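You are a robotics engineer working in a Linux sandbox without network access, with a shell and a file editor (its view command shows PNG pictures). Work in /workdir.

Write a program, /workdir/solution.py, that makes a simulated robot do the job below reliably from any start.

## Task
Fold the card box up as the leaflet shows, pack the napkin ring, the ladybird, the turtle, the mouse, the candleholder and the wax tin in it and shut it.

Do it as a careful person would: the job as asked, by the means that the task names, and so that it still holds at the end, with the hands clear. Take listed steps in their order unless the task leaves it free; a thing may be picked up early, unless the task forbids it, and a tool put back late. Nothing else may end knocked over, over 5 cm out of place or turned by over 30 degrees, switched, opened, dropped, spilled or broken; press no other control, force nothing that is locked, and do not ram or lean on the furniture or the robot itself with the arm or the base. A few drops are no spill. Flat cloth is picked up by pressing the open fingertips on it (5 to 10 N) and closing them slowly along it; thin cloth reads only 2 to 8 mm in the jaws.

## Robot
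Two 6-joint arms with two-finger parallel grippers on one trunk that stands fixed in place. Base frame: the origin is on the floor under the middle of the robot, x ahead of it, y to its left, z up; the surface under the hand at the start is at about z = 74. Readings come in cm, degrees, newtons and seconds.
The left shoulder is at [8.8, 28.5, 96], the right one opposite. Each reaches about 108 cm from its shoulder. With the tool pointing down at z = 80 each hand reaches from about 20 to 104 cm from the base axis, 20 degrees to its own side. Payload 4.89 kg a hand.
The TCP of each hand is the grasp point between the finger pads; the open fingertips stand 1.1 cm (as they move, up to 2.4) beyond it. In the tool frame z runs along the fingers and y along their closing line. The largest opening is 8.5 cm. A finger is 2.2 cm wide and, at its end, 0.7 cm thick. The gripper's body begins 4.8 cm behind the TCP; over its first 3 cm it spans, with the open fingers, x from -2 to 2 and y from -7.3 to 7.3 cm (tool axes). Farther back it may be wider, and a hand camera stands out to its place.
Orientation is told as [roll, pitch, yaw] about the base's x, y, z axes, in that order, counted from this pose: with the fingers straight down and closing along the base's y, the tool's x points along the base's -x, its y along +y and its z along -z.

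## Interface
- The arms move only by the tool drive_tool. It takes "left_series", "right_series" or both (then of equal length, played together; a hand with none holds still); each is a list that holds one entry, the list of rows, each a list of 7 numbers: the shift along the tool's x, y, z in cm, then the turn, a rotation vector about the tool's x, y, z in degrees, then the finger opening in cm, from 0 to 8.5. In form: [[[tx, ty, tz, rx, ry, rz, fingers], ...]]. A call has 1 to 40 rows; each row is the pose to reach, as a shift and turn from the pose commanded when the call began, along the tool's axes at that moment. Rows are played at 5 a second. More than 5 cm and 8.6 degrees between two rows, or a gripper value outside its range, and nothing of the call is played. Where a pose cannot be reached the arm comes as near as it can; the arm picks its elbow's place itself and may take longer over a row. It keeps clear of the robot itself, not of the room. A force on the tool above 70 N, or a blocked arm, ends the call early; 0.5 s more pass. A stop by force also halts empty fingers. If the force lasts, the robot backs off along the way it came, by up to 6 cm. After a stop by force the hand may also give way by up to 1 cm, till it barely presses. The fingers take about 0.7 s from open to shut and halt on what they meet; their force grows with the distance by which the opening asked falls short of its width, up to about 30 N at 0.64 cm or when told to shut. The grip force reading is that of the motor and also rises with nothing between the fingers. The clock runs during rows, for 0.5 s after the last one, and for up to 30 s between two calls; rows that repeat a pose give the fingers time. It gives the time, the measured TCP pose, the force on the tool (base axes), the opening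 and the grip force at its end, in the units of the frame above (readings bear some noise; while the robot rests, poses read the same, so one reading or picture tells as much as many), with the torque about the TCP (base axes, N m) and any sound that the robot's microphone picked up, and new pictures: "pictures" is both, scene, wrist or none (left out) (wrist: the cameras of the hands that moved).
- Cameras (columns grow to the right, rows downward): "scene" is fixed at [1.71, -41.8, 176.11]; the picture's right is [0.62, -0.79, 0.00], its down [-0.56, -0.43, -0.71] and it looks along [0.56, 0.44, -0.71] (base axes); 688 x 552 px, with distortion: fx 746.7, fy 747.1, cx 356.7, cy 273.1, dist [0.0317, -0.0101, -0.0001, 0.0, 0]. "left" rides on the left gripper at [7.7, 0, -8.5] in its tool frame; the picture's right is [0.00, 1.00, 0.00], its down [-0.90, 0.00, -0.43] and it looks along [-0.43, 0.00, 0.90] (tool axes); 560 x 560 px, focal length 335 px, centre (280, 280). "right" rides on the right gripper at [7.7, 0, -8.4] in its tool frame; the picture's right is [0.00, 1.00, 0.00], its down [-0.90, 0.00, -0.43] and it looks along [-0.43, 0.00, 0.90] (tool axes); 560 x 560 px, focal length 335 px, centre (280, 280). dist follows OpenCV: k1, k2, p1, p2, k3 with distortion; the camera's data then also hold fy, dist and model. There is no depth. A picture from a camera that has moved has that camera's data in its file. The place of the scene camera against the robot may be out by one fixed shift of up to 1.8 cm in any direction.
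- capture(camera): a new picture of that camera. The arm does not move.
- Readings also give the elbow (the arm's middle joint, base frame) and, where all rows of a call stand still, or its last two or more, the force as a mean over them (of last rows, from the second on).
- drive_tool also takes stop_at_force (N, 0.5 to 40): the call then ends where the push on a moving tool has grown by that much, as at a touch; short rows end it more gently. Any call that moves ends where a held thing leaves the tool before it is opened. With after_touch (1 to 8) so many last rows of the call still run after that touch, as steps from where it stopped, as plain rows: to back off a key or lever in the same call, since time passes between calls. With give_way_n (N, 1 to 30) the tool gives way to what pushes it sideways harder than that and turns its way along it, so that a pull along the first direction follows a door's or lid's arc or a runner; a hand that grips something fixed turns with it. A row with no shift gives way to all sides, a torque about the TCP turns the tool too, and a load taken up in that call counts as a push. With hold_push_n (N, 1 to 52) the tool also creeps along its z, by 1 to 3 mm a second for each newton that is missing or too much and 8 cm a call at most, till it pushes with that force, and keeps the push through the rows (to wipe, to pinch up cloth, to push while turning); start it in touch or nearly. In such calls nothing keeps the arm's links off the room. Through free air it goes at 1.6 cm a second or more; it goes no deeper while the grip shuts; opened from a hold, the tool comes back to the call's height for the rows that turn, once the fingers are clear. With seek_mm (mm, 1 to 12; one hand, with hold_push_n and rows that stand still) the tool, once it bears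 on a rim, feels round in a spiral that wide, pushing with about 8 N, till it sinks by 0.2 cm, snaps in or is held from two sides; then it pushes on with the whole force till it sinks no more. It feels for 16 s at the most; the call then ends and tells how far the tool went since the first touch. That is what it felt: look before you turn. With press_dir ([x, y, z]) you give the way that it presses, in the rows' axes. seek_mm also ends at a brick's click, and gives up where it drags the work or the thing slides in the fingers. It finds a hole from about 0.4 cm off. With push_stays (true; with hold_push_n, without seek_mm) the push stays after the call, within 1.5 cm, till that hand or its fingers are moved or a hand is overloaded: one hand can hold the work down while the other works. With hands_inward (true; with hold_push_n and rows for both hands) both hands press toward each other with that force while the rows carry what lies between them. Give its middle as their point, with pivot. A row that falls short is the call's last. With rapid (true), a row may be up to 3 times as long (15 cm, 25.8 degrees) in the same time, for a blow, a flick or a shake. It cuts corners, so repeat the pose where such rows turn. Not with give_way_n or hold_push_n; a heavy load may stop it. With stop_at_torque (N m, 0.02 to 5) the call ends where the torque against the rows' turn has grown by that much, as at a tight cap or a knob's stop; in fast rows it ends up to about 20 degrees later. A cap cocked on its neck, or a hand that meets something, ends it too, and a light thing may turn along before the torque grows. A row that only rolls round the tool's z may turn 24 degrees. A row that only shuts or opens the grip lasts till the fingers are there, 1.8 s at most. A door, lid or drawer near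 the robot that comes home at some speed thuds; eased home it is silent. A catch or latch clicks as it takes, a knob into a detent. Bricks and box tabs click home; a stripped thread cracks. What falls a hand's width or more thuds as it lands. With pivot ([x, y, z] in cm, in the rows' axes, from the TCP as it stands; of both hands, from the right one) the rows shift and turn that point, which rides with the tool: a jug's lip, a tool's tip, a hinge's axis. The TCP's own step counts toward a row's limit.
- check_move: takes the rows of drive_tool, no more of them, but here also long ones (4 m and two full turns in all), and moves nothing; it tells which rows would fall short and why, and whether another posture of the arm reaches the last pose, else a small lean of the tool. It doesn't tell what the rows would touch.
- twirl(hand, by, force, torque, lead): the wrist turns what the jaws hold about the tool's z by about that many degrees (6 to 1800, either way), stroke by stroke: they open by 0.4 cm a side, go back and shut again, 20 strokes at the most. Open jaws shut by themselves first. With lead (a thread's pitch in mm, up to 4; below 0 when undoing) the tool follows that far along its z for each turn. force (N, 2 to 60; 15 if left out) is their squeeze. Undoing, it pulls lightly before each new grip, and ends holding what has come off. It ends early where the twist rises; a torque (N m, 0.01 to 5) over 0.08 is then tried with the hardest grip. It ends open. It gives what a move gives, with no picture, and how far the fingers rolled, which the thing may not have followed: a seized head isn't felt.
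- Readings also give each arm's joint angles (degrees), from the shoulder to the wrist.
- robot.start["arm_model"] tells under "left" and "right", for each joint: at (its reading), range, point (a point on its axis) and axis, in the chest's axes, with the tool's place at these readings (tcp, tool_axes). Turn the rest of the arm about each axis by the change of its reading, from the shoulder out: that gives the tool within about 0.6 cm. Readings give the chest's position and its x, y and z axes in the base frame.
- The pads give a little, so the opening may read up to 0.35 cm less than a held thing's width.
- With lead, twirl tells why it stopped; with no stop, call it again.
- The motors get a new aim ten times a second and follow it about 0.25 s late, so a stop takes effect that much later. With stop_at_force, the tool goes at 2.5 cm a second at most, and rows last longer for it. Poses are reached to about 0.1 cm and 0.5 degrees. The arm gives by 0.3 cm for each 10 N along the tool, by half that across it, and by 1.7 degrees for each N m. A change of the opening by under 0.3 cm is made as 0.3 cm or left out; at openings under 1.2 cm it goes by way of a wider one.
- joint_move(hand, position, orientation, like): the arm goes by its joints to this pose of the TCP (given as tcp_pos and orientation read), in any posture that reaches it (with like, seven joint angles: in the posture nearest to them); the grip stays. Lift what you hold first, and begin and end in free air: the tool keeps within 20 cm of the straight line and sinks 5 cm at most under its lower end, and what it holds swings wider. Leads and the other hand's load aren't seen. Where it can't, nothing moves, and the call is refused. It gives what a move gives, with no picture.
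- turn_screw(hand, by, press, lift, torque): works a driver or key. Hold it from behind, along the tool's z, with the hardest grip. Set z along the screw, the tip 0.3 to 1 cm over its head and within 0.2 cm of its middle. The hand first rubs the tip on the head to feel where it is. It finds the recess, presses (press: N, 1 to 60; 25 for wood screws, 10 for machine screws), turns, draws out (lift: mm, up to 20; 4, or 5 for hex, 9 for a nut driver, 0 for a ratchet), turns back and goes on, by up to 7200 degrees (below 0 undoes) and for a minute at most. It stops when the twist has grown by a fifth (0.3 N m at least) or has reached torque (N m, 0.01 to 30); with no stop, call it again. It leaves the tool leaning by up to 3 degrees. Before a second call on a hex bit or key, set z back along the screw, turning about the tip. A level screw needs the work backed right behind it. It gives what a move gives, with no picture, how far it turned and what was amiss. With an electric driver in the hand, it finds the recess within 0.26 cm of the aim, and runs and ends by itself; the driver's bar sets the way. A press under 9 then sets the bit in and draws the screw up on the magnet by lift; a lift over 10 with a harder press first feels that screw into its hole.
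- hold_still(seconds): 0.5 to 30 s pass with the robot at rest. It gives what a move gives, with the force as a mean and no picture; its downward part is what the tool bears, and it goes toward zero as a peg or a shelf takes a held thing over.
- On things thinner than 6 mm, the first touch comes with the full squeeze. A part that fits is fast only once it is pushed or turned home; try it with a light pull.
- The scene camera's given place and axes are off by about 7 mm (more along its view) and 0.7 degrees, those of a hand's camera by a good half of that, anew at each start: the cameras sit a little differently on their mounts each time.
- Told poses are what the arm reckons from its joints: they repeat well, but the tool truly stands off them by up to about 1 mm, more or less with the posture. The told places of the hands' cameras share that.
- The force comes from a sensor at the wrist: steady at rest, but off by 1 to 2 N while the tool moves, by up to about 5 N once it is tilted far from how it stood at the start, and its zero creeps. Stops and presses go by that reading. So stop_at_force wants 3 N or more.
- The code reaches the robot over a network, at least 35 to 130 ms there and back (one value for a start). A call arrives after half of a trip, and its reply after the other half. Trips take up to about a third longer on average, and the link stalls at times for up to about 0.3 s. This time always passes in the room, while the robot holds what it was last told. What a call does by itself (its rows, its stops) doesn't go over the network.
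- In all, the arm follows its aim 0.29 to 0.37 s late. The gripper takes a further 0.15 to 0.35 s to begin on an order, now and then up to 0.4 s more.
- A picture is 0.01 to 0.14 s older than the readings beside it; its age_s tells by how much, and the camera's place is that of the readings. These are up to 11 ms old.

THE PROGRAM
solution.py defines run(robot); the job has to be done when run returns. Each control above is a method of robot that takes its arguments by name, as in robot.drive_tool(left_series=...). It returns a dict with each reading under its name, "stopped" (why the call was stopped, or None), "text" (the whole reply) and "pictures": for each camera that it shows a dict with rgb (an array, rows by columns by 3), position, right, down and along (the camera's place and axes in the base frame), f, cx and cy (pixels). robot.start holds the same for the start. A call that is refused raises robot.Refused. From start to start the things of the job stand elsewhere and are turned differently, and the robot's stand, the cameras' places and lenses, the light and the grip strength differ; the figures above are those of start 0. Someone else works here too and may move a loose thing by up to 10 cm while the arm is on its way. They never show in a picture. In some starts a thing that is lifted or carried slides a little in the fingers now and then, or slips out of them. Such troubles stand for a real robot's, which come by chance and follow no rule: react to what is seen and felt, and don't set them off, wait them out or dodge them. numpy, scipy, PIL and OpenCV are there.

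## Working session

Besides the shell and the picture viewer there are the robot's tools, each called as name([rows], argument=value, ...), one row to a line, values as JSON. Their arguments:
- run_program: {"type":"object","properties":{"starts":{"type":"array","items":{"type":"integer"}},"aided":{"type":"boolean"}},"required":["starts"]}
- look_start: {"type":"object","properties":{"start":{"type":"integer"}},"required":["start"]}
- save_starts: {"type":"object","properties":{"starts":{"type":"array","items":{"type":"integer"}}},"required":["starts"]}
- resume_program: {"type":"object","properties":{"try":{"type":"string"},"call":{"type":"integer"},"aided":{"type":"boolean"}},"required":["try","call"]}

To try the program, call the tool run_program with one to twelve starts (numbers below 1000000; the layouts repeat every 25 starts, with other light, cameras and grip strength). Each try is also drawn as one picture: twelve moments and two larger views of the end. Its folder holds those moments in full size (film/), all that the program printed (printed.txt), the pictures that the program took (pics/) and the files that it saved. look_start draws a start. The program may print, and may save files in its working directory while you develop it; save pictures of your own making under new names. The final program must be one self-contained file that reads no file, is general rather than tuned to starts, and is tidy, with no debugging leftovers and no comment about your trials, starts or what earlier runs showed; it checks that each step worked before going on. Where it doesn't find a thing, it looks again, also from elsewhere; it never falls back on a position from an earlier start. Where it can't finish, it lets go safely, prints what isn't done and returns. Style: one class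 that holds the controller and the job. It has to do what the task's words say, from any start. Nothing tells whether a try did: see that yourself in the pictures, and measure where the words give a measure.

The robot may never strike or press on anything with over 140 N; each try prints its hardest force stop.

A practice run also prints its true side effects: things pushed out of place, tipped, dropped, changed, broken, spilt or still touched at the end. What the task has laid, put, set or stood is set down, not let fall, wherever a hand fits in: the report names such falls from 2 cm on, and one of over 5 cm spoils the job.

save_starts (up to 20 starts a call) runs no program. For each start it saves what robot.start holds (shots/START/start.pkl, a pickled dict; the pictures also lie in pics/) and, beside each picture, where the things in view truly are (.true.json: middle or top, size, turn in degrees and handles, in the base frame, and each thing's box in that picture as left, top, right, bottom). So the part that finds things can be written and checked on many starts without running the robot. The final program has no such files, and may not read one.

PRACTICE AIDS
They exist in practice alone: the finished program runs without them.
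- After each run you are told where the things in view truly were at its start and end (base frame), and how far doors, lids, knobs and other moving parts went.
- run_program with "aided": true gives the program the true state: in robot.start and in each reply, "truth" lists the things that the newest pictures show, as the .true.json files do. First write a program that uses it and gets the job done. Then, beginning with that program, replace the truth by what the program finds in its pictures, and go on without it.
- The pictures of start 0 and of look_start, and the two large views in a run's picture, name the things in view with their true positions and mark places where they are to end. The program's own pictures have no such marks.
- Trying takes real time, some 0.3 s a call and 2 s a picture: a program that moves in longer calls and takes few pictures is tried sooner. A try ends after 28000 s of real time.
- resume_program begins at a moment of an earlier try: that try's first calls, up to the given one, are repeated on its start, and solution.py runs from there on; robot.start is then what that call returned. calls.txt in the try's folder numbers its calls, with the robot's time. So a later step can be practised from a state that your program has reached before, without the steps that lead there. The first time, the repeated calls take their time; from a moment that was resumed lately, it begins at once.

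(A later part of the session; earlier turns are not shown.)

```bash
cd /workdir && sed -n 1,520p solution.py
```

```text
"""Folds a flat mailer box, packs six small things in it and shuts the lid.

Units are cm, degrees, newtons and seconds. The box frame has its origin on the table under the
middle of the box floor, v toward the lid, u across it (away from the robot) and z up. A hand's
pose is seven numbers: TCP x, y, z, yaw, the lean of its body toward x and y, and the opening.
A step that does not go as planned raises RuntimeError and is tried again after a fresh look.
"""
import re
from contextlib import suppress
from functools import partial
from itertools import product

import cv2
import numpy as np
from scipy import ndimage
from scipy.optimize import least_squares
from scipy.spatial.distance import cdist
from scipy.spatial.transform import Rotation

HANDS = ("left", "right")
UP = np.array([0.0, 0.0, 1.0])
TOOL_DOWN = np.diag([-1.0, 1.0, -1.0])
TRIES = 9
OPEN = 8.5
REACH = 80.6  # longest span from shoulder to wrist that is used
CARD = 0.3
WALL = 5.15  # height of the rolled front wall

# Panel: parent, a point of its hinge, the way from the hinge to its free edge, its flat outline.
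PANELS = {
    "floor": (None, None, None, [(-9.15, -8.65), (9.15, -8.65), (9.15, 8.65), (-9.15, 8.65)]),
    "front": ("floor", (0, -8.65), (0, -1), [(-9.2, -8.65), (9.2, -8.65), (9.2, -13.47), (-9.2, -13.47)]),
    "rim": ("front", (0, -13.47), (0, -1), [(-8.95, -13.47), (8.95, -13.47), (8.95, -14.16), (-8.95, -14.16)]),
    "inner": ("rim", (0, -14.16), (0, -1), [
        (-8.95, -14.16), (-8.6, -18.9), (-6.6, -18.9), (-6.6, -19.2), (-3.2, -19.2), (-3.2, -18.9),
        (3.2, -18.9), (3.2, -19.2), (6.6, -19.2), (6.6, -18.9), (8.6, -18.9), (8.95, -14.16)]),
    "back": ("floor", (0, 8.65), (0, 1), [(-9.2, 8.65), (9.2, 8.65), (9.2, 13.47), (-9.2, 13.47)]),
    "lid": ("back", (0, 13.47), (0, 1), [(-8.7, 13.47), (8.7, 13.47), (8.7, 29.76), (-8.7, 29.76)]),
    "flap": ("lid", (0, 29.76), (0, 1), [(-8.28, 29.76), (8.28, 29.76), (7.1, 33.75), (-7.1, 33.75)]),
}
SIDES = {"near": -1, "far": 1}
for side, sign in SIDES.items():
    for part, parent, hinge, way, corners in (
        ("side", "floor", (9.15, 0), (1, 0), [(9.15, -8.32), (13.98, -8.32), (13.98, 8.32), (9.15, 8.32)]),
        ("front ear", side + " side", (0, -8.32), (0, -1),
         [(9.5, -8.32), (9.5, -14.42), (12.8, -14.42), (13.8, -12.4), (13.8, -8.32)]),
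        ("back ear", side + " side", (0, 8.32), (0, 1),
         [(9.5, 8.32), (9.5, 13.85), (12.8, 13.85), (13.8, 11.8), (13.8, 8.32)]),
        ("wing", "lid", (8.7, 0), (1, 0), [(8.7, 14.0), (9.4, 14.1), (10.2, 14.6), (11.1, 15.5), (11.9, 16.8),
                                           (12.75, 18.3), (12.75, 27.5), (8.7, 29.13)]),
    ):
        PANELS[f"{side} {part}"] = (parent, (hinge[0] * sign, hinge[1]), (way[0] * sign, way[1]),
                                    [(u * sign, v) for u, v in corners])

# Groups of panels that move together, and the angles at which they may be found.
FRONT, LID = ("front", "rim", "inner"), ("back", "lid", "flap")
ROLLED, SHUT = (90.0, 82.0, 97.0), (88.0, 92.0, 87.0)
STANCES = {
    FRONT: [ROLLED, (0, 14, 2), *((front, *roll) for front in (20, 35, 50) for roll in ((15, 5), (48, 20), (55, 55)))],
    LID: [SHUT, *product([88], (88, 84, 80), [87]), *product(range(0, 89, 11), range(0, 71, 7), [60])],
}

# Things in packing order. Seen from above each is a shape of one colour with the half axes "body",
# between the heights "levels". "size" is its whole length and its gripped width. "slot" is its
# place in the box: u, v and the yaw of its long axis.
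THINGS = {
    "napkin ring": dict(colour="polished", shape="ring", body=(2.15, 2.15), levels=[2.0], size=(4.3, 4.1),
                        slot=(5.6, -2.7, 0)),
    "ladybird": dict(colour="red", shape="oval", body=(2.3, 1.5), levels=[0.9], size=(5.8, 3.0),
                     slot=(-4.6, 4.3, 90)),
    "turtle": dict(colour="lime", shape="oval", body=(2.5, 1.6), levels=[0.9], size=(5.9, 3.3),
                   slot=(0.9, 3.6, 90)),
    "mouse": dict(colour="silver", shape="oval", body=(2.25, 1.45), levels=[1.0], size=(5.9, 3.1),
                  slot=(-0.4, -3.4, 90)),
    "candleholder": dict(colour="brass", shape="hexagon", body=(2.1, 2.1), levels=[0.1, 1.9], size=(4.2, 3.6),
                         slot=(5.5, 3.4, 0)),
    "wax tin": dict(colour="blue", shape="disc", body=(2.2, 2.2), levels=[0.1, 1.9], size=(4.4, 4.4),
                    slot=(-5.4, -2.7, 0)),
}

# What each stage of the work needs, in the box frame. Rectangles (half width, first v, last v) give
# the box's "body" and what must be "clear" of other things. "rests" must lie over the table. The
# flap edge "brink" must overhang the table's edge or leave a fingertip room on the table. "keys"
# are the hands' farthest poses (hand, u, v, z, yaw, lean, toward).
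STAGES = {
    "tray": dict(body=[(14.2, -14.6, 29.5), (9.1, -19.4, 34)],
                 clear=[(14.6, -15, 34.5), (9.6, -20, 0), (18, -1, 6), (3, -23.5, 0)],
                 rests=[(-8.2, -9), (0, -22), (16.5, 2.5), (0, 27)], brink=(-14, 2.5),
                 keys=[("left", 15.9, 2.5, 0, -90, 0, 0), ("right", 0, -5, 5, 0, 0, 0),
                       ("right", 13, -11, 1, 0, 18, -150)]),
    "lid": dict(body=[(9.6, -9.1, 14), (13, 14, 34)],
                clear=[(12.3, -12, 12), (17, 12, 38)],
                rests=[(-8.2, -9), (-7, 29), (15.5, 23.5), (0, 35.5)], brink=(-12.75, 23.5),
                keys=[("left", 14.7, 23.5, 0, -90, 0, 0), ("right", 2, 19, 0.6, 0, 35, -90),
                      ("right", 5.5, 3.4, 0.8, 0, 4, -145)]),
}


def spin(vector):
    """The rotation matrix of a rotation vector in degrees."""
    return cv2.Rodrigues(np.radians(np.asarray(vector, float)))[0]


def unit(degrees):
    return np.array([np.cos(np.radians(degrees)), np.sin(np.radians(degrees))])


def bearing(vector):
    return float(np.degrees(np.arctan2(vector[1], vector[0])))


def wrap(degrees, period=360):
    return (degrees + period / 2) % period - period / 2


def to_world(place, points):
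    """Plane points given in the frame of place (x, y, yaw), in the base frame."""
    c, s = unit(place[2])
    return np.asarray(points, float) @ np.array([[c, s], [-s, c]]) + place[:2]


def to_local(place, points):
    c, s = unit(place[2])
    return (np.asarray(points, float) - place[:2]) @ np.array([[c, -s], [s, c]])


def gap(points, half_x, half_y):
    """Signed distances of points from a rectangle round the origin."""
    beyond = np.abs(points) - [half_x, half_y]
    return np.linalg.norm(np.maximum(beyond, 0), axis=-1) + np.minimum(beyond.max(-1), 0)


def sample(image, pixels):
    pixels = pixels.astype(np.float32)
    return cv2.remap(image.astype(np.float32), pixels[..., 0], pixels[..., 1], cv2.INTER_LINEAR)


def filled(mask):
    """A mask with each of its patches grown to its convex hull."""
    result = np.zeros(mask.shape, np.uint8)
    for contour in cv2.findContours(mask.astype(np.uint8), cv2.RETR_EXTERNAL, cv2.CHAIN_APPROX_SIMPLE)[0]:
        cv2.fillConvexPoly(result, cv2.convexHull(contour), 1)
    return result > 0


def attitude(pose):
    """The tool's axes at a pose."""
    return spin([-pose[5], pose[4], 0]) @ spin(UP * pose[3]) @ TOOL_DOWN


def finger_reach(jaw):
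    """How far the fingertips stand beyond the TCP at an opening."""
    return np.interp(jaw, [0, 2, 4, 6, 7.5, OPEN], [2.42, 2.38, 2.2, 1.86, 1.46, 1.1])


def fingertip(pose):
    return pose[:3] + attitude(pose)[:, 2] * finger_reach(pose[6])


def posed(tip, yaw=0, lean=(0, 0), jaw=0, across=0):
    """The pose that has at tip the point of the fingertips `across` along their closing line."""
    pose = np.r_[0.0, 0.0, 0.0, yaw, lean, jaw]
    pose[:3] = tip - attitude(pose) @ [0, across, finger_reach(jaw)]
    return pose


def shifted(pose, by):
    return pose + np.r_[by, 0, 0, 0, 0]


def opened(pose, jaw):
    return np.r_[pose[:6], jaw]


class BoxPacker:
    """The controller of both arms and the job."""

    def __init__(self, robot):
        self.robot = robot
        self.reply = robot.start
        self.arms = robot.start["arm_model"]
        self.aim = {hand: self.measured(hand, 0) for hand in HANDS}
        self.zero = {hand: np.zeros(3) for hand in HANDS}
        self.mount = {hand: np.zeros(6) for hand in HANDS}
        self.cast = dict.fromkeys(HANDS, (-0.29, -0.22))  # the table's green as each camera shows it
        self.sounds = ""
        self.carried = None  # the hand that holds a thing, the thing, and the pose at which it took it
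        self.table = 74.0
        self.outline = None  # the table top's least and greatest x and y
        self.clutter = self.tall = np.zeros((0, 2))
        self.box = np.zeros(3)  # x, y, yaw
        self.fold = dict.fromkeys(PANELS, 0.0)
        self.stage = None
        self.attempt = 0  # how often the present step has gone wrong
        self.loose = ()  # the panels that it may have left at any angle
        self.things = {}  # name: x, y, yaw
        self.dropped = {}  # name: last known place of a thing that has slipped out and may lie any way up
        self.packed = []

    # ------------------------------------------------------------------ arms

    def measured(self, hand, near_yaw):
        axes = Rotation.from_euler("xyz", self.reply[hand + "_orientation"], degrees=True).as_matrix() @ TOOL_DOWN
        back = -axes[:, 2]
        lean = unit(bearing(back)) * np.degrees(np.arctan2(np.hypot(*back[:2]), back[2]))
        yaw = bearing(-spin([lean[1], -lean[0], 0]) @ axes[:, 0])
        width = np.clip(self.reply[hand + "_width"], 0, OPEN)
        return np.r_[self.reply[hand + "_tcp_pos"], near_yaw + wrap(yaw - near_yaw), lean, width]

    def tare(self, hand):
        self.zero[hand] = np.array(self.reply[hand + "_force"], float)

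    def force(self, hand):
        return np.array(self.reply[hand + "_force"], float) - self.zero[hand]

    def give(self, hand, force):
        """How far the arm, as it stands, yields to a force on the tool."""
        arm, angles = self.arms[hand], self.reply[hand + "_joint angles"]
        axes, origin, lines = np.eye(3), np.zeros(3), []
        for joint in (0, 1, 3, 4, 5, 6):
            axis, point = np.array(arm["axis"][joint]), np.array(arm["point"][joint])
            lines.append((axes @ axis, axes @ point + origin))
            turn = spin(axis * (angles[joint] - arm["at"][joint]))
            origin, axes = origin + axes @ (point - turn @ point), axes @ turn
        tcp = axes @ arm["tcp"] + origin
        levers = np.array([np.cross(axis, tcp - point) for axis, point in lines]).T / 100
        along = attitude(self.aim[hand])[:, 2]
        joints = (levers * [0.036, 0.033, 0.025, 0.16, 0.15, 0.15]) @ levers.T
        return (joints + 0.0158 * np.eye(3) + 0.013 * np.outer(along, along)) @ force

    def shoulder(self, hand):
        return np.add(self.arms[hand]["point"][0], self.reply["chest position"])

    def wrist(self, hand, pose):
        """The wrist's joints, from the tool to the forearm, and its roll at a pose."""
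        axes = attitude(pose)
        last = pose[:3] - 24.21 * axes[:, 2]
        way = (last - self.shoulder(hand))[:2]
        offset = 13.4 if hand == "right" else -13.4
        heading = bearing(way) - np.degrees(np.arcsin(offset / np.linalg.norm(way)))
        normal = np.r_[unit(heading + 90), 0]
        link = np.cross(axes[:, 2], normal)
        link /= np.linalg.norm(link)
        plain = pose[3] - heading
        return [last, last - 10 * link, last - 10 * link - offset * normal], plain + wrap(bearing(-link @ axes) - plain)

    def posture(self, hand, pose):
        """The span from shoulder to forearm's end and the wrist's roll that a pose takes."""
        joints, roll = self.wrist(hand, pose)
        return np.linalg.norm(joints[-1] - self.shoulder(hand)), roll

    def reaches(self, hand, pose, spare=0.0):
        span, roll = self.posture(hand, pose)
        return span <= REACH - spare and abs(roll) <= 171

    def leaned(self, hand, pose, spare=0.0):
        """The pose, leaned about the fingertips toward the shoulder as far as the reach asks for."""
        tip = fingertip(pose)
        home = unit(bearing(self.shoulder(hand) - tip))
        for extra in range(50):
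            trial = posed(tip, pose[3], pose[4:6] + home * extra, pose[6])
            if self.posture(hand, trial)[0] <= REACH - spare:
                break
        return trial

    def drive(self, hands, rows, **options):
        """One call of drive_tool. Gives the reason if it was stopped."""
        series = {}
        for i, hand in enumerate(hands):
            axes = attitude(self.aim[hand])
            series[hand + "_series"] = [[[
                *(axes.T @ (pose[:3] - self.aim[hand][:3])).tolist(),
                *Rotation.from_matrix(axes.T @ attitude(pose)).as_rotvec(degrees=True).tolist(),
                float(np.clip(pose[6], 0, OPEN))] for pose in rows[:, i]]]
        self.reply = self.robot.drive_tool(**series, pictures="none", **options)
        self.sounds += "".join(line for line in self.reply["text"].splitlines() if line.startswith("heard"))
        stopped = self.reply["stopped"]
        for hand in HANDS:
            if hand in hands:
                self.aim[hand] = rows[-1, hands.index(hand)].copy()
            reached = self.measured(hand, self.aim[hand][3])
            slack = 0.9 + 0.05 * np.linalg.norm(self.reply[hand + "_force"])
            short = hand in hands and np.linalg.norm(reached[:3] - self.aim[hand][:3]) > slack
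            if short or self.reply["stopped"]:  # a stop resets what both hands are told
                self.aim[hand][:6] = reached[:6]
                stopped = stopped or f"the {hand} hand fell short"
        return stopped

    def play(self, paths, step=4.0, swing=7.5, guard=None):
        """Moves hands together through lists of poses. With guard, tells whether a touch ended it."""
        hands = list(paths)
        still = {hand: pose.copy() for hand, pose in self.aim.items() if hand not in hands}
        marks = np.array([[self.aim[hand], *paths[hand]] for hand in hands]).swapaxes(0, 1)
        rows = []
        for start, end in zip(marks, marks[1:]):
            change = end - start
            length = np.linalg.norm(change[:, :3], axis=1).max() / step
            angle = (np.abs(change[:, 3]) + np.linalg.norm(change[:, 4:6], axis=1)).max() / swing
            rows.extend(np.linspace(start, end, int(max(length, angle, 0.5) + 0.999) + 1)[1:])
        rows = np.array(rows)
        while len(rows):
            stopped = self.drive(hands, rows[:40], **({"stop_at_force": guard} if guard else {}))
            if not stopped:
                rows = rows[40:]
            elif "left the tool" in stopped and not self.carried:
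                # Open fingers that come off the card can be taken for losing a held thing.
                rows = rows[min(int((re.findall(r"row (\d+)", stopped) or [40])[0]), len(rows)) - 1:]
                rest = {hand: [pose] * len(rows) for hand, pose in still.items()}
                return self.play({**rest, **dict(zip(hands, rows.swapaxes(0, 1)))}, step, swing, guard)
            elif guard and "left the tool" not in stopped and "fell short" not in stopped:
                return True
            else:
                raise RuntimeError(stopped)
        return False

    def go(self, hand, *poses, **options):
        return self.play({hand: poses}, **options)

    def grip(self, hand, jaw):
        self.go(hand, *[opened(self.aim[hand], jaw)] * 4)
        return self.reply[hand + "_width"]

    def wait(self, seconds):
        self.reply = self.robot.hold_still(seconds=seconds)

    def raised(self, hand, pose, height):
        """The pose with the fingertips at least this high over the table."""
        return self.leaned(hand, shifted(pose, UP * max(0, self.table + height - fingertip(pose)[2])))

    def ascent(self, hand, height):
        """Poses that first take a hand's push off, so that nothing is dragged, and then raise it."""
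        slack = np.r_[self.reply[hand + "_tcp_pos"], self.aim[hand][3:]]
        return [slack, self.raised(hand, slack, height)]

    def travel(self, hand, goal, height=9.0):
        """Goes up, across at a safe height and down to the goal."""
        ascent, last = self.ascent(hand, height), self.raised(hand, goal, height)
        between = [self.leaned(hand, pose) for pose in np.linspace(ascent[-1], last, 4)[1:-1]]
        self.go(hand, *ascent, *between, last, goal, goal)
        self.aim[hand][:3] = self.reply[hand + "_tcp_pos"]  # rows are relative, so small errors would add up

    def park(self, hand):
        spot = np.r_[self.shoulder(hand)[:2] + (54, 14 if hand == "left" else 6), self.table + 24]
        self.travel(hand, posed(spot, jaw=OPEN), 16)

    def at(self, u, v, z, yaw=0, lean=0, toward=0, jaw=0, across=0, box=None):
        """A pose given in the box frame; the hand's body leans toward that bearing."""
        box = self.box if box is None else box
        tip = np.r_[to_world(box, (u, v)), self.table + z]
        return posed(tip, yaw + box[2], lean * unit(toward + box[2]), jaw, across)

    def along(self, u, v, z):
        """A direction or force given in the box frame."""
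        return spin(UP * self.box[2]) @ [u, v, z]

    def approach(self, hand, contact, height=9.0):
        """Brings the fingers' lowest corner to just over the height of contact. Gives the touching pose."""
        axes = attitude(contact)
        contact = shifted(contact, UP * (1.1 * abs(axes[2, 0]) + (0.65 + contact[6] / 2) * abs(axes[2, 1])))
        self.travel(hand, self.raised(hand, contact, fingertip(contact)[2] - self.table + 6), height)
        if self.go(hand, shifted(contact, UP * 0.6), guard=6):
            raise RuntimeError("something is under the fingers")
        self.tare(hand)
        return contact

    def press(self, hand, contact, push, against=(0, 0)):
        """Presses the box down, braced against the sideways push that the other hand will give."""
        self.go(hand, contact, shifted(contact, -self.give(hand, self.along(*against, push))), step=0.4)
        if self.force(hand)[2] < 0.55 * push:
            raise RuntimeError("the holding hand does not bear on the box")

    def hold(self, hand, contact, push=33, against=(0, 0), height=9.0):
        self.press(hand, self.approach(hand, contact, height), push, against)

    # ------------------------------------------------------------------ pictures

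    def snap(self, hand):
        """Takes a picture with a hand's camera (fingers open) and sorts its pixels by colour."""
        return self.sorted_view(hand, self.robot.capture(camera=hand)["pictures"][hand])

    def sorted_view(self, hand, picture):
        rgb = cv2.GaussianBlur(picture["rgb"].astype(np.float32), (0, 0), 0.7) + 2
        logs = np.log(cv2.GaussianBlur(rgb, (0, 0), 1.2))
        hue = logs[..., ::2] - logs[..., 1:2]
        seen = np.zeros(hue.shape[:2], bool)
        seen[2:322, 2:-2] = seen[2:470, 185:375] = True  # what the fingers leave free
        lit = seen & (logs.max(2) > np.log(25))
        greens = hue[lit & (abs(hue[..., 0] + 0.29) < 0.21) & (abs(hue[..., 1] + 0.22) < 0.25)]
        if len(greens) > 8000:
            for radius in (0.3, 0.1, 0.05):
                self.cast[hand] = np.median(greens[np.linalg.norm(greens - self.cast[hand], axis=1) < radius], axis=0)
        cast = self.cast[hand]
        red, blue = np.moveaxis(hue - cast, 2, 0)
        colours = dict(
            table=np.hypot(red, blue) < 0.13,
            card=np.hypot(red - 0.49, (blue + 0.15) * 0.9) < 0.17,
            silver=(abs(red - 0.24) < 0.15) & (abs(blue - 0.16) < 0.12),
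            brass=filled(((blue < -0.36) & (red > 0.14) | (rgb[..., :2].min(2) > 240)) & lit),
            lime=(blue < -0.25) & (red < 0.12),
            blue=filled((blue > 0.27) & (red < 0.22) & lit),
            red=(red > 0.75) & (blue > -0.25))
        colours["brass"] &= ~colours["lime"]
        colours["polished"] = colours["silver"] & (rgb[..., 2] > 1.1 * cv2.blur(rgb[..., 2], (15, 15)))
        return dict({name: mask & lit for name, mask in colours.items()}, hand=hand, seen=seen,
                    warmth=rgb[..., 0] - np.exp(cast[0] - cast[1] + 0.34) * rgb[..., 2],
                    position=np.array(picture["position"], float), focal=picture["f"],
                    axes=np.array([picture["right"], picture["down"], picture["along"]], float).T,
                    centre=np.array([picture["cx"], picture["cy"]]) - 0.5)

    def view_from(self, hand, pose, height=16):
        self.travel(hand, self.leaned(hand, opened(pose, OPEN)), height)
        self.go(hand, self.aim[hand])
        return self.snap(hand)

    def project(self, view, points, mounts=None):
        mount = (mounts or self.mount)[view["hand"]]
        local = (points - view["position"] - view["axes"] @ mount[:3]) @ view["axes"] @ spin(mount[3:])
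        return view["centre"] + view["focal"] * local[..., :2] / np.maximum(local[..., 2:], 1)

    def grid(self, z, step, low=(40, -70), high=(125, 85)):
        x, y = np.meshgrid(np.arange(low[0], high[0], step), np.arange(low[1], high[1], step), indexing="ij")
        return np.dstack([x, y, np.full(x.shape, self.table + z)])

    def overhead(self, views, colour, grid):
        """Where any of the views shows a colour, drawn on a level grid."""
        return np.max([sample(view[colour], self.project(view, grid)) for view in views], axis=0)

    # ------------------------------------------------------------------ seeing the box

    def frames(self, box, fold, table=None):
        """For each panel the rotation and shift that take its flat outline to the base frame."""
        frames = {}
        for name, (parent, hinge, way, _) in PANELS.items():
            if parent is None:
                frames[name] = spin(UP * box[2]), np.r_[box[:2], (table or self.table) + CARD / 2]
            else:
                axes, origin = frames[parent]
                turn, point = spin(np.array([way[1], -way[0], 0]) * fold[name]), np.r_[hinge, 0.0]
                frames[name] = axes @ turn, origin + axes @ (point - turn @ point)
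        return frames

    @staticmethod
    def faces(frames):
        return [np.array([(u, v, z) for u, v in PANELS[name][3]]) @ axes.T + origin
                for name, (axes, origin) in frames.items() for z in (-CARD / 2, CARD / 2)]

    def silhouette(self, view, frames):
        mask = np.zeros(view["seen"].shape, np.uint8)
        for face in self.faces(frames):
            cv2.fillPoly(mask, [np.round(self.project(view, face) * 16).astype(np.int32)], 1, shift=4)
        return mask

    def match_edges(self, view, frames, span):
        """Pairs points of the model's silhouette with card edges up to span pixels away.

        Gives the pairs of each panel and the number of points that the picture contradicts.
        """
        mask = self.silhouette(view, frames)
        ground = view["table"] | view["silver"]
        steps = np.arange(-span - 3, span + 3.1, 0.5)
        pairs, clashes = [], 0
        for name, (axes, origin) in frames.items():
            corners = np.array([(u, v, 0.0) for u, v in PANELS[name][3]])
            edges = [(a, b - a, np.linalg.norm(b - a)) for a, b in zip(corners, np.roll(corners, -1, 0))]
            marks = [(a + way * t / length, way / length) for a, way, length in edges if length > 1
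                     for t in np.linspace(0.45, length - 0.45, int(length / 0.7))]
            points, ways = map(np.array, zip(*marks))
            world = points @ axes.T + origin
            pixels = self.project(view, world)
            tangents = self.project(view, world + 0.1 * ways @ axes.T) - pixels
            normals = tangents[:, ::-1] * [1, -1] / (np.linalg.norm(tangents, axis=1, keepdims=True) + 1e-9)

            def profile(image, offsets):
                return sample(image, pixels[:, None] + normals[:, None] * np.array(offsets)[:, None])

            normals *= np.where(np.diff(profile(mask, [-5, 5])) > 0, -1, 1)
            outward = ((self.project(view, world + 0.1 * axes[:, 2]) - pixels) * normals).sum(1)
            points[:, 2] = np.sign(outward) * CARD / 2
            pixels = self.project(view, points @ axes.T + origin)
            usable = ((profile(mask, [1.8, 5, 8]).max(1) < 0.5) & (profile(mask, [-2, -5]).min(1) > 0.5)
                      & (profile(view["seen"], [-6, 6]).min(1) > 0.99))
            warmth, card, bare = (profile(image, steps) for image in (view["warmth"], view["card"], ground))
            crossing = (warmth[:, 6:-7] > 0) & (warmth[:, 7:-6] <= 0) & (card[:, :-13] > 0.5) & (bare[:, 13:] > 0.5)
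            hit = usable & crossing.any(1)
            index = np.where(crossing, abs(steps[6:-7]), np.inf).argmin(1)[:, None] + 6
            before, after = np.take_along_axis(warmth, index, 1), np.take_along_axis(warmth, index + 1, 1)
            offsets = steps[index] + 0.5 * before / np.maximum(before - after, 1e-6)
            pairs.append((name, points[hit], (pixels + normals * offsets)[hit], normals[hit]))
            wrong = (profile(view["table"], [-5, -3]).min(1) > 0.5) | (profile(view["card"], [3, 5]).min(1) > 0.5)
            clashes += int((usable & ~hit & wrong).sum())
        return pairs, clashes

    def fit_box(self, views, spans=(8, 4, 3), unsure=(), table_spread=None):
        """Fits the box's place and its folds to the views; with table_spread also cameras and table."""
        names = [name for name in PANELS if abs(self.fold[name]) > 5 or name in unsure]
        prior = np.r_[self.box, [self.fold[name] for name in names]]
        spread = np.r_[50, 50, 200, [12 if name in unsure else 2 for name in names]]
        if table_spread:
            prior, spread = np.r_[prior, np.zeros(12), self.table], np.r_[spread, np.full(12, 0.3), table_spread]

        def unpack(x):
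            fold = {**self.fold, **dict(zip(names, x[3:]))}
            mounts = dict(zip(HANDS, x[-13:-1].reshape(2, 6))) if table_spread else self.mount
            return fold, mounts, self.frames(x[:3], fold, x[-1] if table_spread else None)

        def misses(x):
            _, mounts, frames = unpack(x)
            result = []
            for view, (pairs, _) in zip(views, matches):
                world = np.vstack([points @ frames[name][0].T + frames[name][1] for name, points, _, _ in pairs])
                pixels, normals = (np.vstack([pair[i] for pair in pairs]) for i in (2, 3))
                result.append(((self.project(view, world, mounts) - pixels) * normals).sum(1))
            return np.concatenate(result)

        x = prior
        for span in spans:
            _, self.mount, frames = unpack(x)
            matches = [self.match_edges(view, frames, span) for view in views]
            x = least_squares(lambda x: np.r_[misses(x), 2 * (x - prior) / spread], x, loss="soft_l1").x
        errors = np.abs(misses(x))
```

```bash
cd /workdir && sed -n 520,960p solution.py
```

```text
        errors = np.abs(misses(x))
        good = int((errors < 2.2).sum())
        bad = len(errors) - good + sum(clashes for _, clashes in matches)
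        if good < 30 or bad > 0.25 * good:
            raise RuntimeError("the box does not look as expected")
        self.box, (self.fold, self.mount, _) = x[:3], unpack(x)
        if table_spread:
            self.table = x[-1]

    def mismatch(self, views, box, fold):
        """The number of pixels that speak against a place and folds of the box."""
        frames = self.frames(box, fold)
        return sum(np.where(self.silhouette(view, frames), view["table"] | view["silver"], view["card"]).sum()
                   for view in views)

    def guess_folds(self, views, names, expected=None):
        """Sets folds to the angles that explain the views best; in doubt, to those expected or last known."""
        def cost(angles):
            fold = {**self.fold, **dict(zip(names, angles))}
            return self.mismatch(views, self.box, fold) - 150 * (angles is expected)

        expected = expected or [self.fold[name] for name in names]
        options = STANCES.get(names) or product(range(-40 if names[0].endswith("ear") else 0, 111, 10))
        self.fold.update(zip(names, map(float, min([expected, *options], key=cost))))

    def search_blank(self, views):
        """Finds the flat blank anywhere on the table."""
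        step, half = 0.5, 72
        grid = self.grid(CARD, step)
        evidence = np.pad(self.overhead(views, "card", grid) - self.overhead(views, "table", grid), half)
        best = -np.inf
        for yaw in range(-180, 180, 3):
            shape = np.zeros((2 * half + 1,) * 2, np.float32)
            for face in self.faces(self.frames((0, 0, yaw), self.fold)):
                cv2.fillPoly(shape, [np.round(face[:, 1::-1] / step + half).astype(np.int32)], 1)
            scores = cv2.matchTemplate(evidence, 2 * shape - cv2.dilate(shape, np.ones((7, 7))), cv2.TM_CCORR)
            if scores.max() > best:
                best = scores.max()
                self.box = np.r_[grid[np.unravel_index(scores.argmax(), scores.shape)][:2], yaw]

    def relocate(self, views):
        """Finds the box anew: it may have moved, and panels that were being folded may have sprung back."""
        moves = np.array(list(product((0, -1, 1), repeat=3))) * (1, 1, 3)
        for step in (4, 2, 1, 0.4):
            if self.loose:
                self.guess_folds(views, self.loose)
            for _ in range(5):
                move = min(step * moves, key=lambda move: self.mismatch(views, self.box + move, self.fold))
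                self.box = self.box + move
                if not move.any():
                    break
        self.fit_box(views, (14, 8, 4, 3) if self.loose else (8, 4, 3), unsure=self.loose)

    def inspect(self, hand, u, v, yaw, expect=None, height=23):
        """Looks at the box from above and refits it. expect: the panels just folded and their angles."""
        view = self.view_from(hand, self.at(u, v, height, yaw, jaw=OPEN), 9)
        for name, angle in (expect or {}).items():
            self.guess_folds([view], (name,), (angle,))
        self.fit_box([view], unsure=expect or ())
        return view

    # ------------------------------------------------------------------ seeing the table and the things

    def find(self, name, view, near=None, within=3.0, floor=0.0):
        """The best match of a thing in a view, anywhere or near a point: its score and (x, y, yaw)."""
        thing = THINGS[name]
        (length, width), shape = thing["body"], thing["shape"]
        step = 0.25 if near is None else 0.1
        bounds = () if near is None else (near[:2] - within - 3.6, near[:2] + within + 3.6)
        grids = [self.grid(floor + level, step, *bounds) for level in thing["levels"]]
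        own = np.min([self.overhead([view], thing["colour"], grid) for grid in grids], axis=0)
        crowded = 1 - np.max([self.overhead([view], "table", grid) + self.overhead([view], "card", grid)
                              for grid in grids], axis=0)
        if shape == "ring" and near is not None:  # from close by its rim is thin
            own = cv2.dilate(own, np.ones((3, 3)))
        half = int(3.6 / step)
        offsets = np.moveaxis(np.mgrid[-half:half + 1, -half:half + 1], 0, 2) * step
        centres = grids[0][half:-half, half:-half, :2]
        taken = np.zeros(centres.shape[:2])
        for other, place in self.things.items():
            if other != name:
                taken += np.linalg.norm(centres - place[:2], axis=2) < 2.0

        def mean(image, weights):
            return cv2.matchTemplate(image, (weights / weights.sum()).astype(np.float32), cv2.TM_CCORR)

        best = -np.inf, None
        for yaw in np.arange(0, {"oval": 180, "hexagon": 60}.get(shape, 1), 15 if near is None else 3):
            x, y = np.moveaxis(to_local((0, 0, yaw), offsets), 2, 0)
            radius = np.hypot(x * width / length, y)
            if shape == "hexagon":
                radius *= np.cos(np.radians(wrap(np.degrees(np.arctan2(y, x)) - 90, 60))) / np.cos(np.pi / 6)
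            body = np.clip((width - radius) / step + 0.5, 0, 1)
            scores = -taken - 0.5 * mean(own, abs(radius - width - 0.5) < 0.5)
            scores -= 0.7 * mean(crowded, abs(radius - width - 0.75) < 0.25)
            if shape == "ring":
                body *= np.clip((radius - width + 0.45) / step + 0.5, 0, 1)
                scores -= mean(own, radius < 0.6 * width)
            scores += mean(own, body)
            if scores.max() > best[0]:
                best = scores.max(), np.r_[centres[np.unravel_index(scores.argmax(), scores.shape)], yaw]
        if best[0] < 0.55 and name in self.dropped:
            region = (self.dropped[name], 20) if near is None else (near, within)
            return max([best, *self.lumps(name, view, *region, floor)], key=lambda match: match[0])
        return best

    def lumps(self, name, view, near, within, floor):
        """Matches for a thing that has tumbled: patches of its size that are nothing else that is known."""
        step = 0.15
        grid = self.grid(floor + 1.0, step, near[:2] - within - 4, near[:2] + within + 4)
        seen, table, card = (self.overhead([view], colour, grid) for colour in ("seen", "table", "card"))
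        labels, count = ndimage.label(ndimage.binary_opening(seen - table - card > 0.5, np.ones((5, 5))))
        others = self.thing_points(self.things.keys() - {name})
        for points in (grid[labels == label][:, :2] for label in range(1, count + 1)):
            middle = points.mean(0)
            spreads, axes = np.linalg.eigh(np.cov(points.T))
            width, length = 4 * np.sqrt(spreads)
            if (1.3 < width < 5.5 and 3.4 < length < 7.5 and np.abs(middle - near[:2]).max() < within
                    and np.linalg.norm(others - middle, axis=1).min(initial=9) > 1.0):
                yield 0.7 - 0.005 * np.linalg.norm(middle - near[:2]), np.r_[middle, bearing(axes[:, 1])]

    def find_things(self, views):
        """Finds the things that are not packed; one that is not seen is forgotten."""
        self.dropped = {name: self.things.get(name, place) for name, place in self.dropped.items()}
        self.things = {name: self.things[name] for name in self.packed}
        # The mouse's grey is the least telling colour, so it is matched when the rest is known.
        for name in sorted(THINGS.keys() - self.things.keys(), key=lambda n: (n == "mouse", n in self.dropped, n)):
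            found = [self.find(name, view) for view in views]
            middle = np.median([place[:2] for place in self.things.values()] or [self.box[:2]], axis=0)
            score, place = max(found, key=lambda match: match[0] - 0.004 * np.linalg.norm(match[1][:2] - middle))
            if score > 0.55:
                self.things[name] = place
                if self.fold["inner"] > 80 and self.floor_under(place):
                    self.packed.append(name)

    def map_table(self, views):
        """Notes the table top's outline and whatever else stands on it."""
        step = 0.5
        grid = self.grid(0, step)
        frames = self.frames(self.box, self.fold)
        for view in views:
            view["beside"] = view["seen"] & (cv2.dilate(self.silhouette(view, frames), np.ones((13, 13))) == 0)
        bare = self.overhead(views, "table", grid) > 0.5
        top = grid[ndimage.binary_dilation(ndimage.binary_erosion(bare, np.ones((7, 7))), np.ones((9, 9)))][:, :2]
        self.outline = np.array([top.min(0), top.max(0)])
        covered = (self.overhead(views, "beside", grid) > 0.99) & ~bare & (self.inside_table(grid[..., :2]) > 2)
        for place in self.things.values():
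            covered &= np.linalg.norm(grid[..., :2] - place[:2], axis=2) > 3.6
        covered = ndimage.binary_opening(covered, np.ones((3, 3)))
        labels, _ = ndimage.label(covered)
        large = covered & (np.bincount(labels.ravel())[labels] * step ** 2 > 250)
        self.clutter = grid[::2, ::2, :2][covered[::2, ::2]]
        self.tall = grid[::2, ::2, :2][large[::2, ::2]]

    def inside_table(self, points):
        """How far points lie inside the table's edges."""
        return -gap(points - self.outline.mean(0), *np.ptp(self.outline, axis=0) / 2)

    def high_views(self, aside=0.0):
        """Pictures of the whole table from both hands; from other places if a step keeps going wrong."""
        for hand in HANDS:
            self.go(hand, *self.ascent(hand, 16))
        views = []
        aside += (0, 0, 6, -6)[self.attempt % 4]
        for x, lean in ((80, -12), (66, 0)):
            goals = {hand: posed(np.r_[x, y + aside, self.table + 37], lean=(lean, 0), jaw=OPEN)
                     for hand, y in zip(HANDS, (24, -18))}
            self.play({hand: [self.leaned(hand, goal)] * 2 for hand, goal in goals.items()})
            views += [self.snap(hand) for hand in HANDS]
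        return views

    def survey(self):
        """Finds the box, the things and the free table anew."""
        views = self.high_views()
        self.relocate(views)
        self.find_things(views)
        for aside in (-12, 10):
            if len(self.things) < len(THINGS):
                views += self.high_views(aside)
                self.find_things(views)
        self.map_table(views)

    def calibrate(self):
        """Fits the cameras' mounts to the flat blank and feels for the table's height."""
        views = self.high_views()
        self.search_blank(views)
        self.fit_box(views, (14, 8, 4, 3), table_spread=2.0)
        x, y = min(self.box[0], 76), self.box[1]
        for hand, other, stops in (("right", "left", ((-16, 0), (-12, 80))), ("left", "right", ((8, -75), (4, 70)))):
            self.park(other)
            for aside, yaw in stops:
                views.append(self.view_from(hand, posed(np.r_[x - 2, y + aside, self.table + 24], yaw, jaw=OPEN)))
        self.fit_box(views, table_spread=2.0)
        over = self.leaned("left", posed(np.r_[self.box[:2], self.table + 2]))
        self.travel("left", over)
        if not self.go("left", shifted(over, -3.5 * UP), step=0.15, guard=4):
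            raise RuntimeError("the table is not felt")
        self.table = fingertip(self.measured("left", 0))[2] - CARD
        views.append(self.view_from("left", posed(np.r_[x, y + 4, self.table + 26], jaw=OPEN)))
        self.fit_box(views, table_spread=0.01)

    # ------------------------------------------------------------------ bringing the box within reach

    def thing_points(self, names):
        """Points that fill the footprints of things."""
        disc = np.array([radius * unit(angle) for radius in (0.5, 0.3, 0.1) for angle in range(0, 360, 20)])
        return np.vstack([np.zeros((0, 2))] + [to_world(self.things[name], disc * THINGS[name]["size"])
                                               for name in names])

    def box_points(self):
        """Points along the edges of all panels."""
        return np.vstack([np.linspace(a, b, int(np.linalg.norm(b - a) * 2) + 2)
                          for face in self.faces(self.frames(self.box, self.fold))
                          for a, b in zip(face, np.roll(face, -1, 0))])

    @staticmethod
    def zone_gaps(rectangles, boxes, points):
        """The least distance of each point from the rectangles, with the box at any of the places."""
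        local = np.array([to_local(box, points) for box in boxes])
        return np.min([gap(local - [0, (first + last) / 2], half, (last - first) / 2)
                       for half, first, last in rectangles], axis=(0, 1))

    def in_way(self, rectangles, boxes, margin=0.2):
        return {name for name in self.things.keys() - self.packed
                if self.zone_gaps(rectangles, boxes, self.thing_points([name])).min() < margin}

    def leeway(self, stage, box):
        """By how much a place of the box meets the tightest need of a stage."""
        needs = STAGES[stage]
        brink = self.inside_table(to_world(box, needs["brink"]))
        return min((6 - abs(box[2])) / 3,
                   self.inside_table(to_world(box, needs["rests"])).min(),
                   max(-brink - 0.9, brink - 3.0),
                   *(REACH + 0.7 - self.posture(hand, self.at(*key, box=box))[0] for hand, *key in needs["keys"]),
                   self.zone_gaps(needs["clear"], [box], self.clutter).min(initial=9))

    def choose_station(self, stage):
        """A place near the table's front edge that suits a stage and has the fewest things in the way."""
        def cost(box):
            return (100 * max(0, 0.9 - self.leeway(stage, box)) + 0.1 * abs(box[1] - 10) - 0.5 * box[0]
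                    + 10 * len(self.in_way(STAGES[stage]["clear"], [box], 1.0)))

        edge = self.outline[0, 0]
        station = min((np.array([edge + inset, y, 0]) for inset in (10.6, 10.0, 9.5, 9.0) for y in range(-4, 29)),
                      key=cost)
        if self.leeway(stage, station) < 0:
            raise RuntimeError("there is no room to work on the box")
        return station

    def plan_route(self, stage, goal):
        """Places for the box, close together, on a way to the goal that sweeps past other things."""
        def sweep(*marks):
            return np.vstack([np.linspace(a, b, int(np.linalg.norm((b - a) * [1, 1, 0.55]) / 1.2) + 2)
                              for a, b in zip(marks, marks[1:])])

        def cost(route):
            bumps = np.clip(0.5 - self.zone_gaps(body, route, clutter), 0, None).sum()
            overhang = max(0, 8 - self.inside_table(route[:, :2]).min())
            return 100 * (bumps + overhang) + 25 * len(self.in_way(body, route)) + len(route)

        body = STAGES[stage]["body"]
        clutter = self.clutter[np.linalg.norm(self.clutter - (self.box + goal)[:2] / 2, axis=1) < 42]
        detours = [np.array([x, y, yaw]) for x in np.linspace(self.box[0], goal[0], 4)
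                   for y in np.arange(min(self.box[1], goal[1]), max(self.box[1], goal[1]) + 9, 3)
                   for yaw in np.linspace(self.box[2], goal[2], 3)]
        return min([sweep(self.box, goal)] + [sweep(self.box, via, goal) for via in detours], key=cost)

    def drag(self, route):
        """Slides the blank along a route under the fingertips of both hands; it lags behind a little.

        The fingers stand far apart, and the one that goes farther presses harder, so that the blank turns.
        """
        def track(spot):
            return np.array([np.r_[to_world(box, spot), self.table + CARD] for box in route])

        def lean_for(hand, tips):
            lean = 10 * unit(bearing(tips[-1] - tips[0]))
            return max((self.leaned(hand, posed(tip, lean=lean), 1.5)[4:6] for tip in tips), key=np.linalg.norm)

        walled = max(self.fold["near side"], self.fold["far side"]) > 30
        choices = {"left": (31.5, 27, 23, 19, 16, 11), "right": (0,) if walled else (-16.5, -11, -6)}
        tracks, contacts = {}, {}
        for hand, choice in choices.items():
            tracks[hand] = next((tips for tips in (track((u, v)) for v in choice for u in (0, 5, -5))
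                                 if self.inside_table(tips[:, :2]).min() > 4
                                 and np.linalg.norm(lean_for(hand, tips)) < 35), None)
            if tracks[hand] is None:
                raise RuntimeError("the blank has no spot to press on")
            contacts[hand] = self.approach(hand, posed(tracks[hand][0], lean=lean_for(hand, tracks[hand])), 14)
        ways = {hand: np.linalg.norm(tips[-1] - tips[0]) for hand, tips in tracks.items()}
        pushes = {hand: 6 + 10 * (way / max(ways.values())) ** 2 for hand, way in ways.items()}
        for hand, contact in contacts.items():
            self.press(hand, contact, 16)
        for mark in (0, *range(1, len(route), 2), -1, -1):
            goals = {}
            for hand, tips in tracks.items():
                pose = shifted(contacts[hand], tips[mark] - tips[0])
                pose[2] = self.reply[hand + "_tcp_pos"][2]
                goals[hand] = [shifted(pose, -self.give(hand, np.r_[self.force(hand)[:2], pushes[hand]]))]
            self.play(goals, step=0.6)
        self.box = route[-1].copy()
        self.play({hand: self.ascent(hand, 3) for hand in tracks}, step=1)

    def tow(self, route):
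        """Slides the box along a route by its finished front wall."""
        def astride(box, jaw, z=3.0):
            return self.leaned("right", opened(self.at(0, -8.35, z, box=box), jaw))

        self.park("left")
        self.travel("right", astride(self.box, 3.2, 6.5))
        if self.go("right", astride(self.box, 3.2), step=0.5, guard=6) or not 0.6 < self.grip("right", 0) < 1.6:
            raise RuntimeError("the front wall is not in the fingers")
        self.go("right", *[astride(box, 0) for box in route], step=0.6)
        self.box = route[-1].copy()
        self.grip("right", 3)
        self.go("right", astride(self.box, 3, 8))

    def take_station(self, stage):
        """Gets the box to where a stage can be worked, with nothing in the way.

        Far things are fetched nearer at once, before standing panels bar the hands' way to them.
        """
        needs = STAGES[stage]
        for _ in range(12):
            self.survey()
            far = {name for name, place in self.things.items()
                   if np.linalg.norm(place[:2] - self.shoulder("right")[:2]) > 100 and self.plan_grasp(name, False)}
            if self.leeway(stage, self.box) > 0 and not self.in_way(needs["clear"], [self.box]) and not far:
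                self.stage = stage
                self.park("left")
                return
            goal = self.choose_station(stage)
            route = self.plan_route(stage, goal)
            zones = [(needs["body"], route), (needs["clear"], [goal])]
            blocking = far.union(*(self.in_way(*zone) for zone in zones))
            for name in sorted(blocking, key=lambda name: self.things[name][1]):
                self.set_aside(name, zones + [(STAGES["lid"]["clear"], [np.r_[goal[0], 10, 0]])])
            if blocking:
                continue
            if self.fold["inner"] > 80:
                self.tow(route)
            else:
                self.drag(route[:10])
        raise RuntimeError("the box does not get to a place where it can be worked on")
    # ------------------------------------------------------------------ folding

    def brace(self, u, v, against=(0, 0)):
        """The right hand holds the box down, leaning out of the left hand's way."""
        self.hold("right", self.at(u, v, CARD, 0, 35, -90), against=against)

    def lift_edge(self, hand, hinge, out, length, yaw, top, push=15.0):
        """Starts a flat flap rising: the back of the shut fingers takes its cut edge up by friction.

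        Where the flap stands out over the table's edge, the fingers lean to get under it.
        """
        hinge, out = np.array(hinge, float), np.array(out, float)
        overhangs = self.inside_table(to_world(self.box, hinge + out * length)) < 0
        lean, level, down = (25, -0.3, 0) if overhangs else (-2, 0, 5)
        axes = np.array([self.along(*out, 0), UP, self.along(-out[1], out[0], 0)])

        def spot(r, z):
            return self.at(*(hinge + out * r), z, yaw, lean, bearing(out), across=-0.65 * np.sign(out @ unit(yaw + 90)))

        def felt():
            return axes @ self.force(hand)

        def yielded(pose, load):
            return shifted(pose, self.give(hand, np.array(load) @ axes))

        self.travel(hand, spot(length + 0.9, 0.8), 7)
        self.tare(hand)
        bearing_on = yielded(spot(length - 0.15, level), (-push, -down, 0))
        self.go(hand, spot(length + 0.8, level - 0.1), spot(length + 0.2, level - 0.1), bearing_on, step=0.3)
        for _ in range(5):
            miss = (felt() - (push, down, 0)) * (1, not overhangs, 1)
            if abs(miss[0]) < 2.5 and -3 < miss[1] < 4 and abs(miss[2]) < 2:
                break
            self.go(hand, *[yielded(self.aim[hand], miss)] * 2)
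            if felt()[0] < 0.3 * push:  # the flap is already off the table
                self.go(hand, spot(length + 1.6, 0.1), spot(length + 1.6, 2), step=1)
                return
        touching = yielded(self.aim[hand], felt())

        def arc(angle, radius):
            radial, back = unit(angle), unit(angle - 90)
            place = radius * radial + 0.15 * back - [length, -0.15]
            return yielded(shifted(touching, place @ axes[:2]), (*-(push * radial + min(angle / 3, 5) * back), 0))

        self.go(hand, arc(0, length))
        radius, marks = length, (0, 8, 16, 26, 37, top)
        for start, end in zip(marks, marks[1:]):
            self.go(hand, *[arc(angle, radius) for angle in np.linspace(start, end, 7)[1:]])
            pushed = felt()[:2] @ unit(end)
            if pushed < 3:
                break
            radius += np.clip((pushed - push) / 30, -0.1, 0.05)
        self.go(hand, spot(length + 0.2, length * np.sin(np.radians(end))), spot(length + 1.6, 2), step=1)

    def crease(self, hand, hinge, out, length, yaw, top):
        """Takes a started flap over to the angle top and holds it there; it springs back to about 0.58 of it."""
        hinge, out = np.array(hinge, float), np.array(out, float)

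        def spot(r, z):
            return self.at(*(hinge + out * r), z, yaw)

        def arc(angle):
            radial, back = unit(angle), unit(angle - 90)
            if angle <= 90:
                r, z = length * radial + 0.15 * back + [0, 0.15]
                return spot(r + np.interp(angle, [20, 60], [0.9, 1.0]),
                            max(0.15, z - np.interp(angle, [20, 60], [1.5, 1.9])))
            depth = length - np.interp(angle, [90, 130], [1.9, 0.9])
            return spot(*(depth * radial + max(0, 0.75 * back[0] - back[1]) * back + [0.45, 0.15]))

        self.go(hand, spot(length + 1.9, 2), spot(length + 1.9, 0.15), step=2)
        self.go(hand, *map(arc, np.arange(20, top, 4)), arc(top), step=0.5)
        self.wait(4)
        self.go(hand, *map(arc, np.linspace(top, 80, 6)), spot(2.5, length + 3))

    def fold_flap(self, name, spot, hold, top, rest):
        """Stands a side, a wing or the lid's flap up with the left hand, working at spot on its hinge."""
        _, _, out, corners = PANELS[name]
        length = max(np.subtract(corners, spot) @ out) - 0.02
        yaw = -90 if out[0] else 0
        look = partial(self.inspect, "left", 0, min(spot[1], 21) + 3.5, -90)
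        self.brace(*hold, against=np.multiply(out, -5))
        look({name: self.fold[name]} if self.fold[name] > 5 else None)
        self.lift_edge("left", spot, out, length, yaw, 48 if length > 4.5 else 56)
        self.fold[name] = 25.0
        self.crease("left", spot, out, length, yaw, top)
        self.fold[name] = rest
        ears = {name.replace("side", end): -30 for end in ("front ear", "back ear") if "side" in name}
        self.fold.update(ears)
        look({name: rest, **ears})
        if self.fold[name] < rest - 9:
            raise RuntimeError(f"the {name} stands at only {self.fold[name]:.0f} degrees")

    def swing_ear(self, hand, name, top):
        """Pushes an ear round into the box, to the angle top, with the side of the shut fingers."""
        su, sv = SIDES[name.split()[0]], PANELS[name][2][1]
        hinge = np.array([9.15 * su, 8.32 * sv])
```

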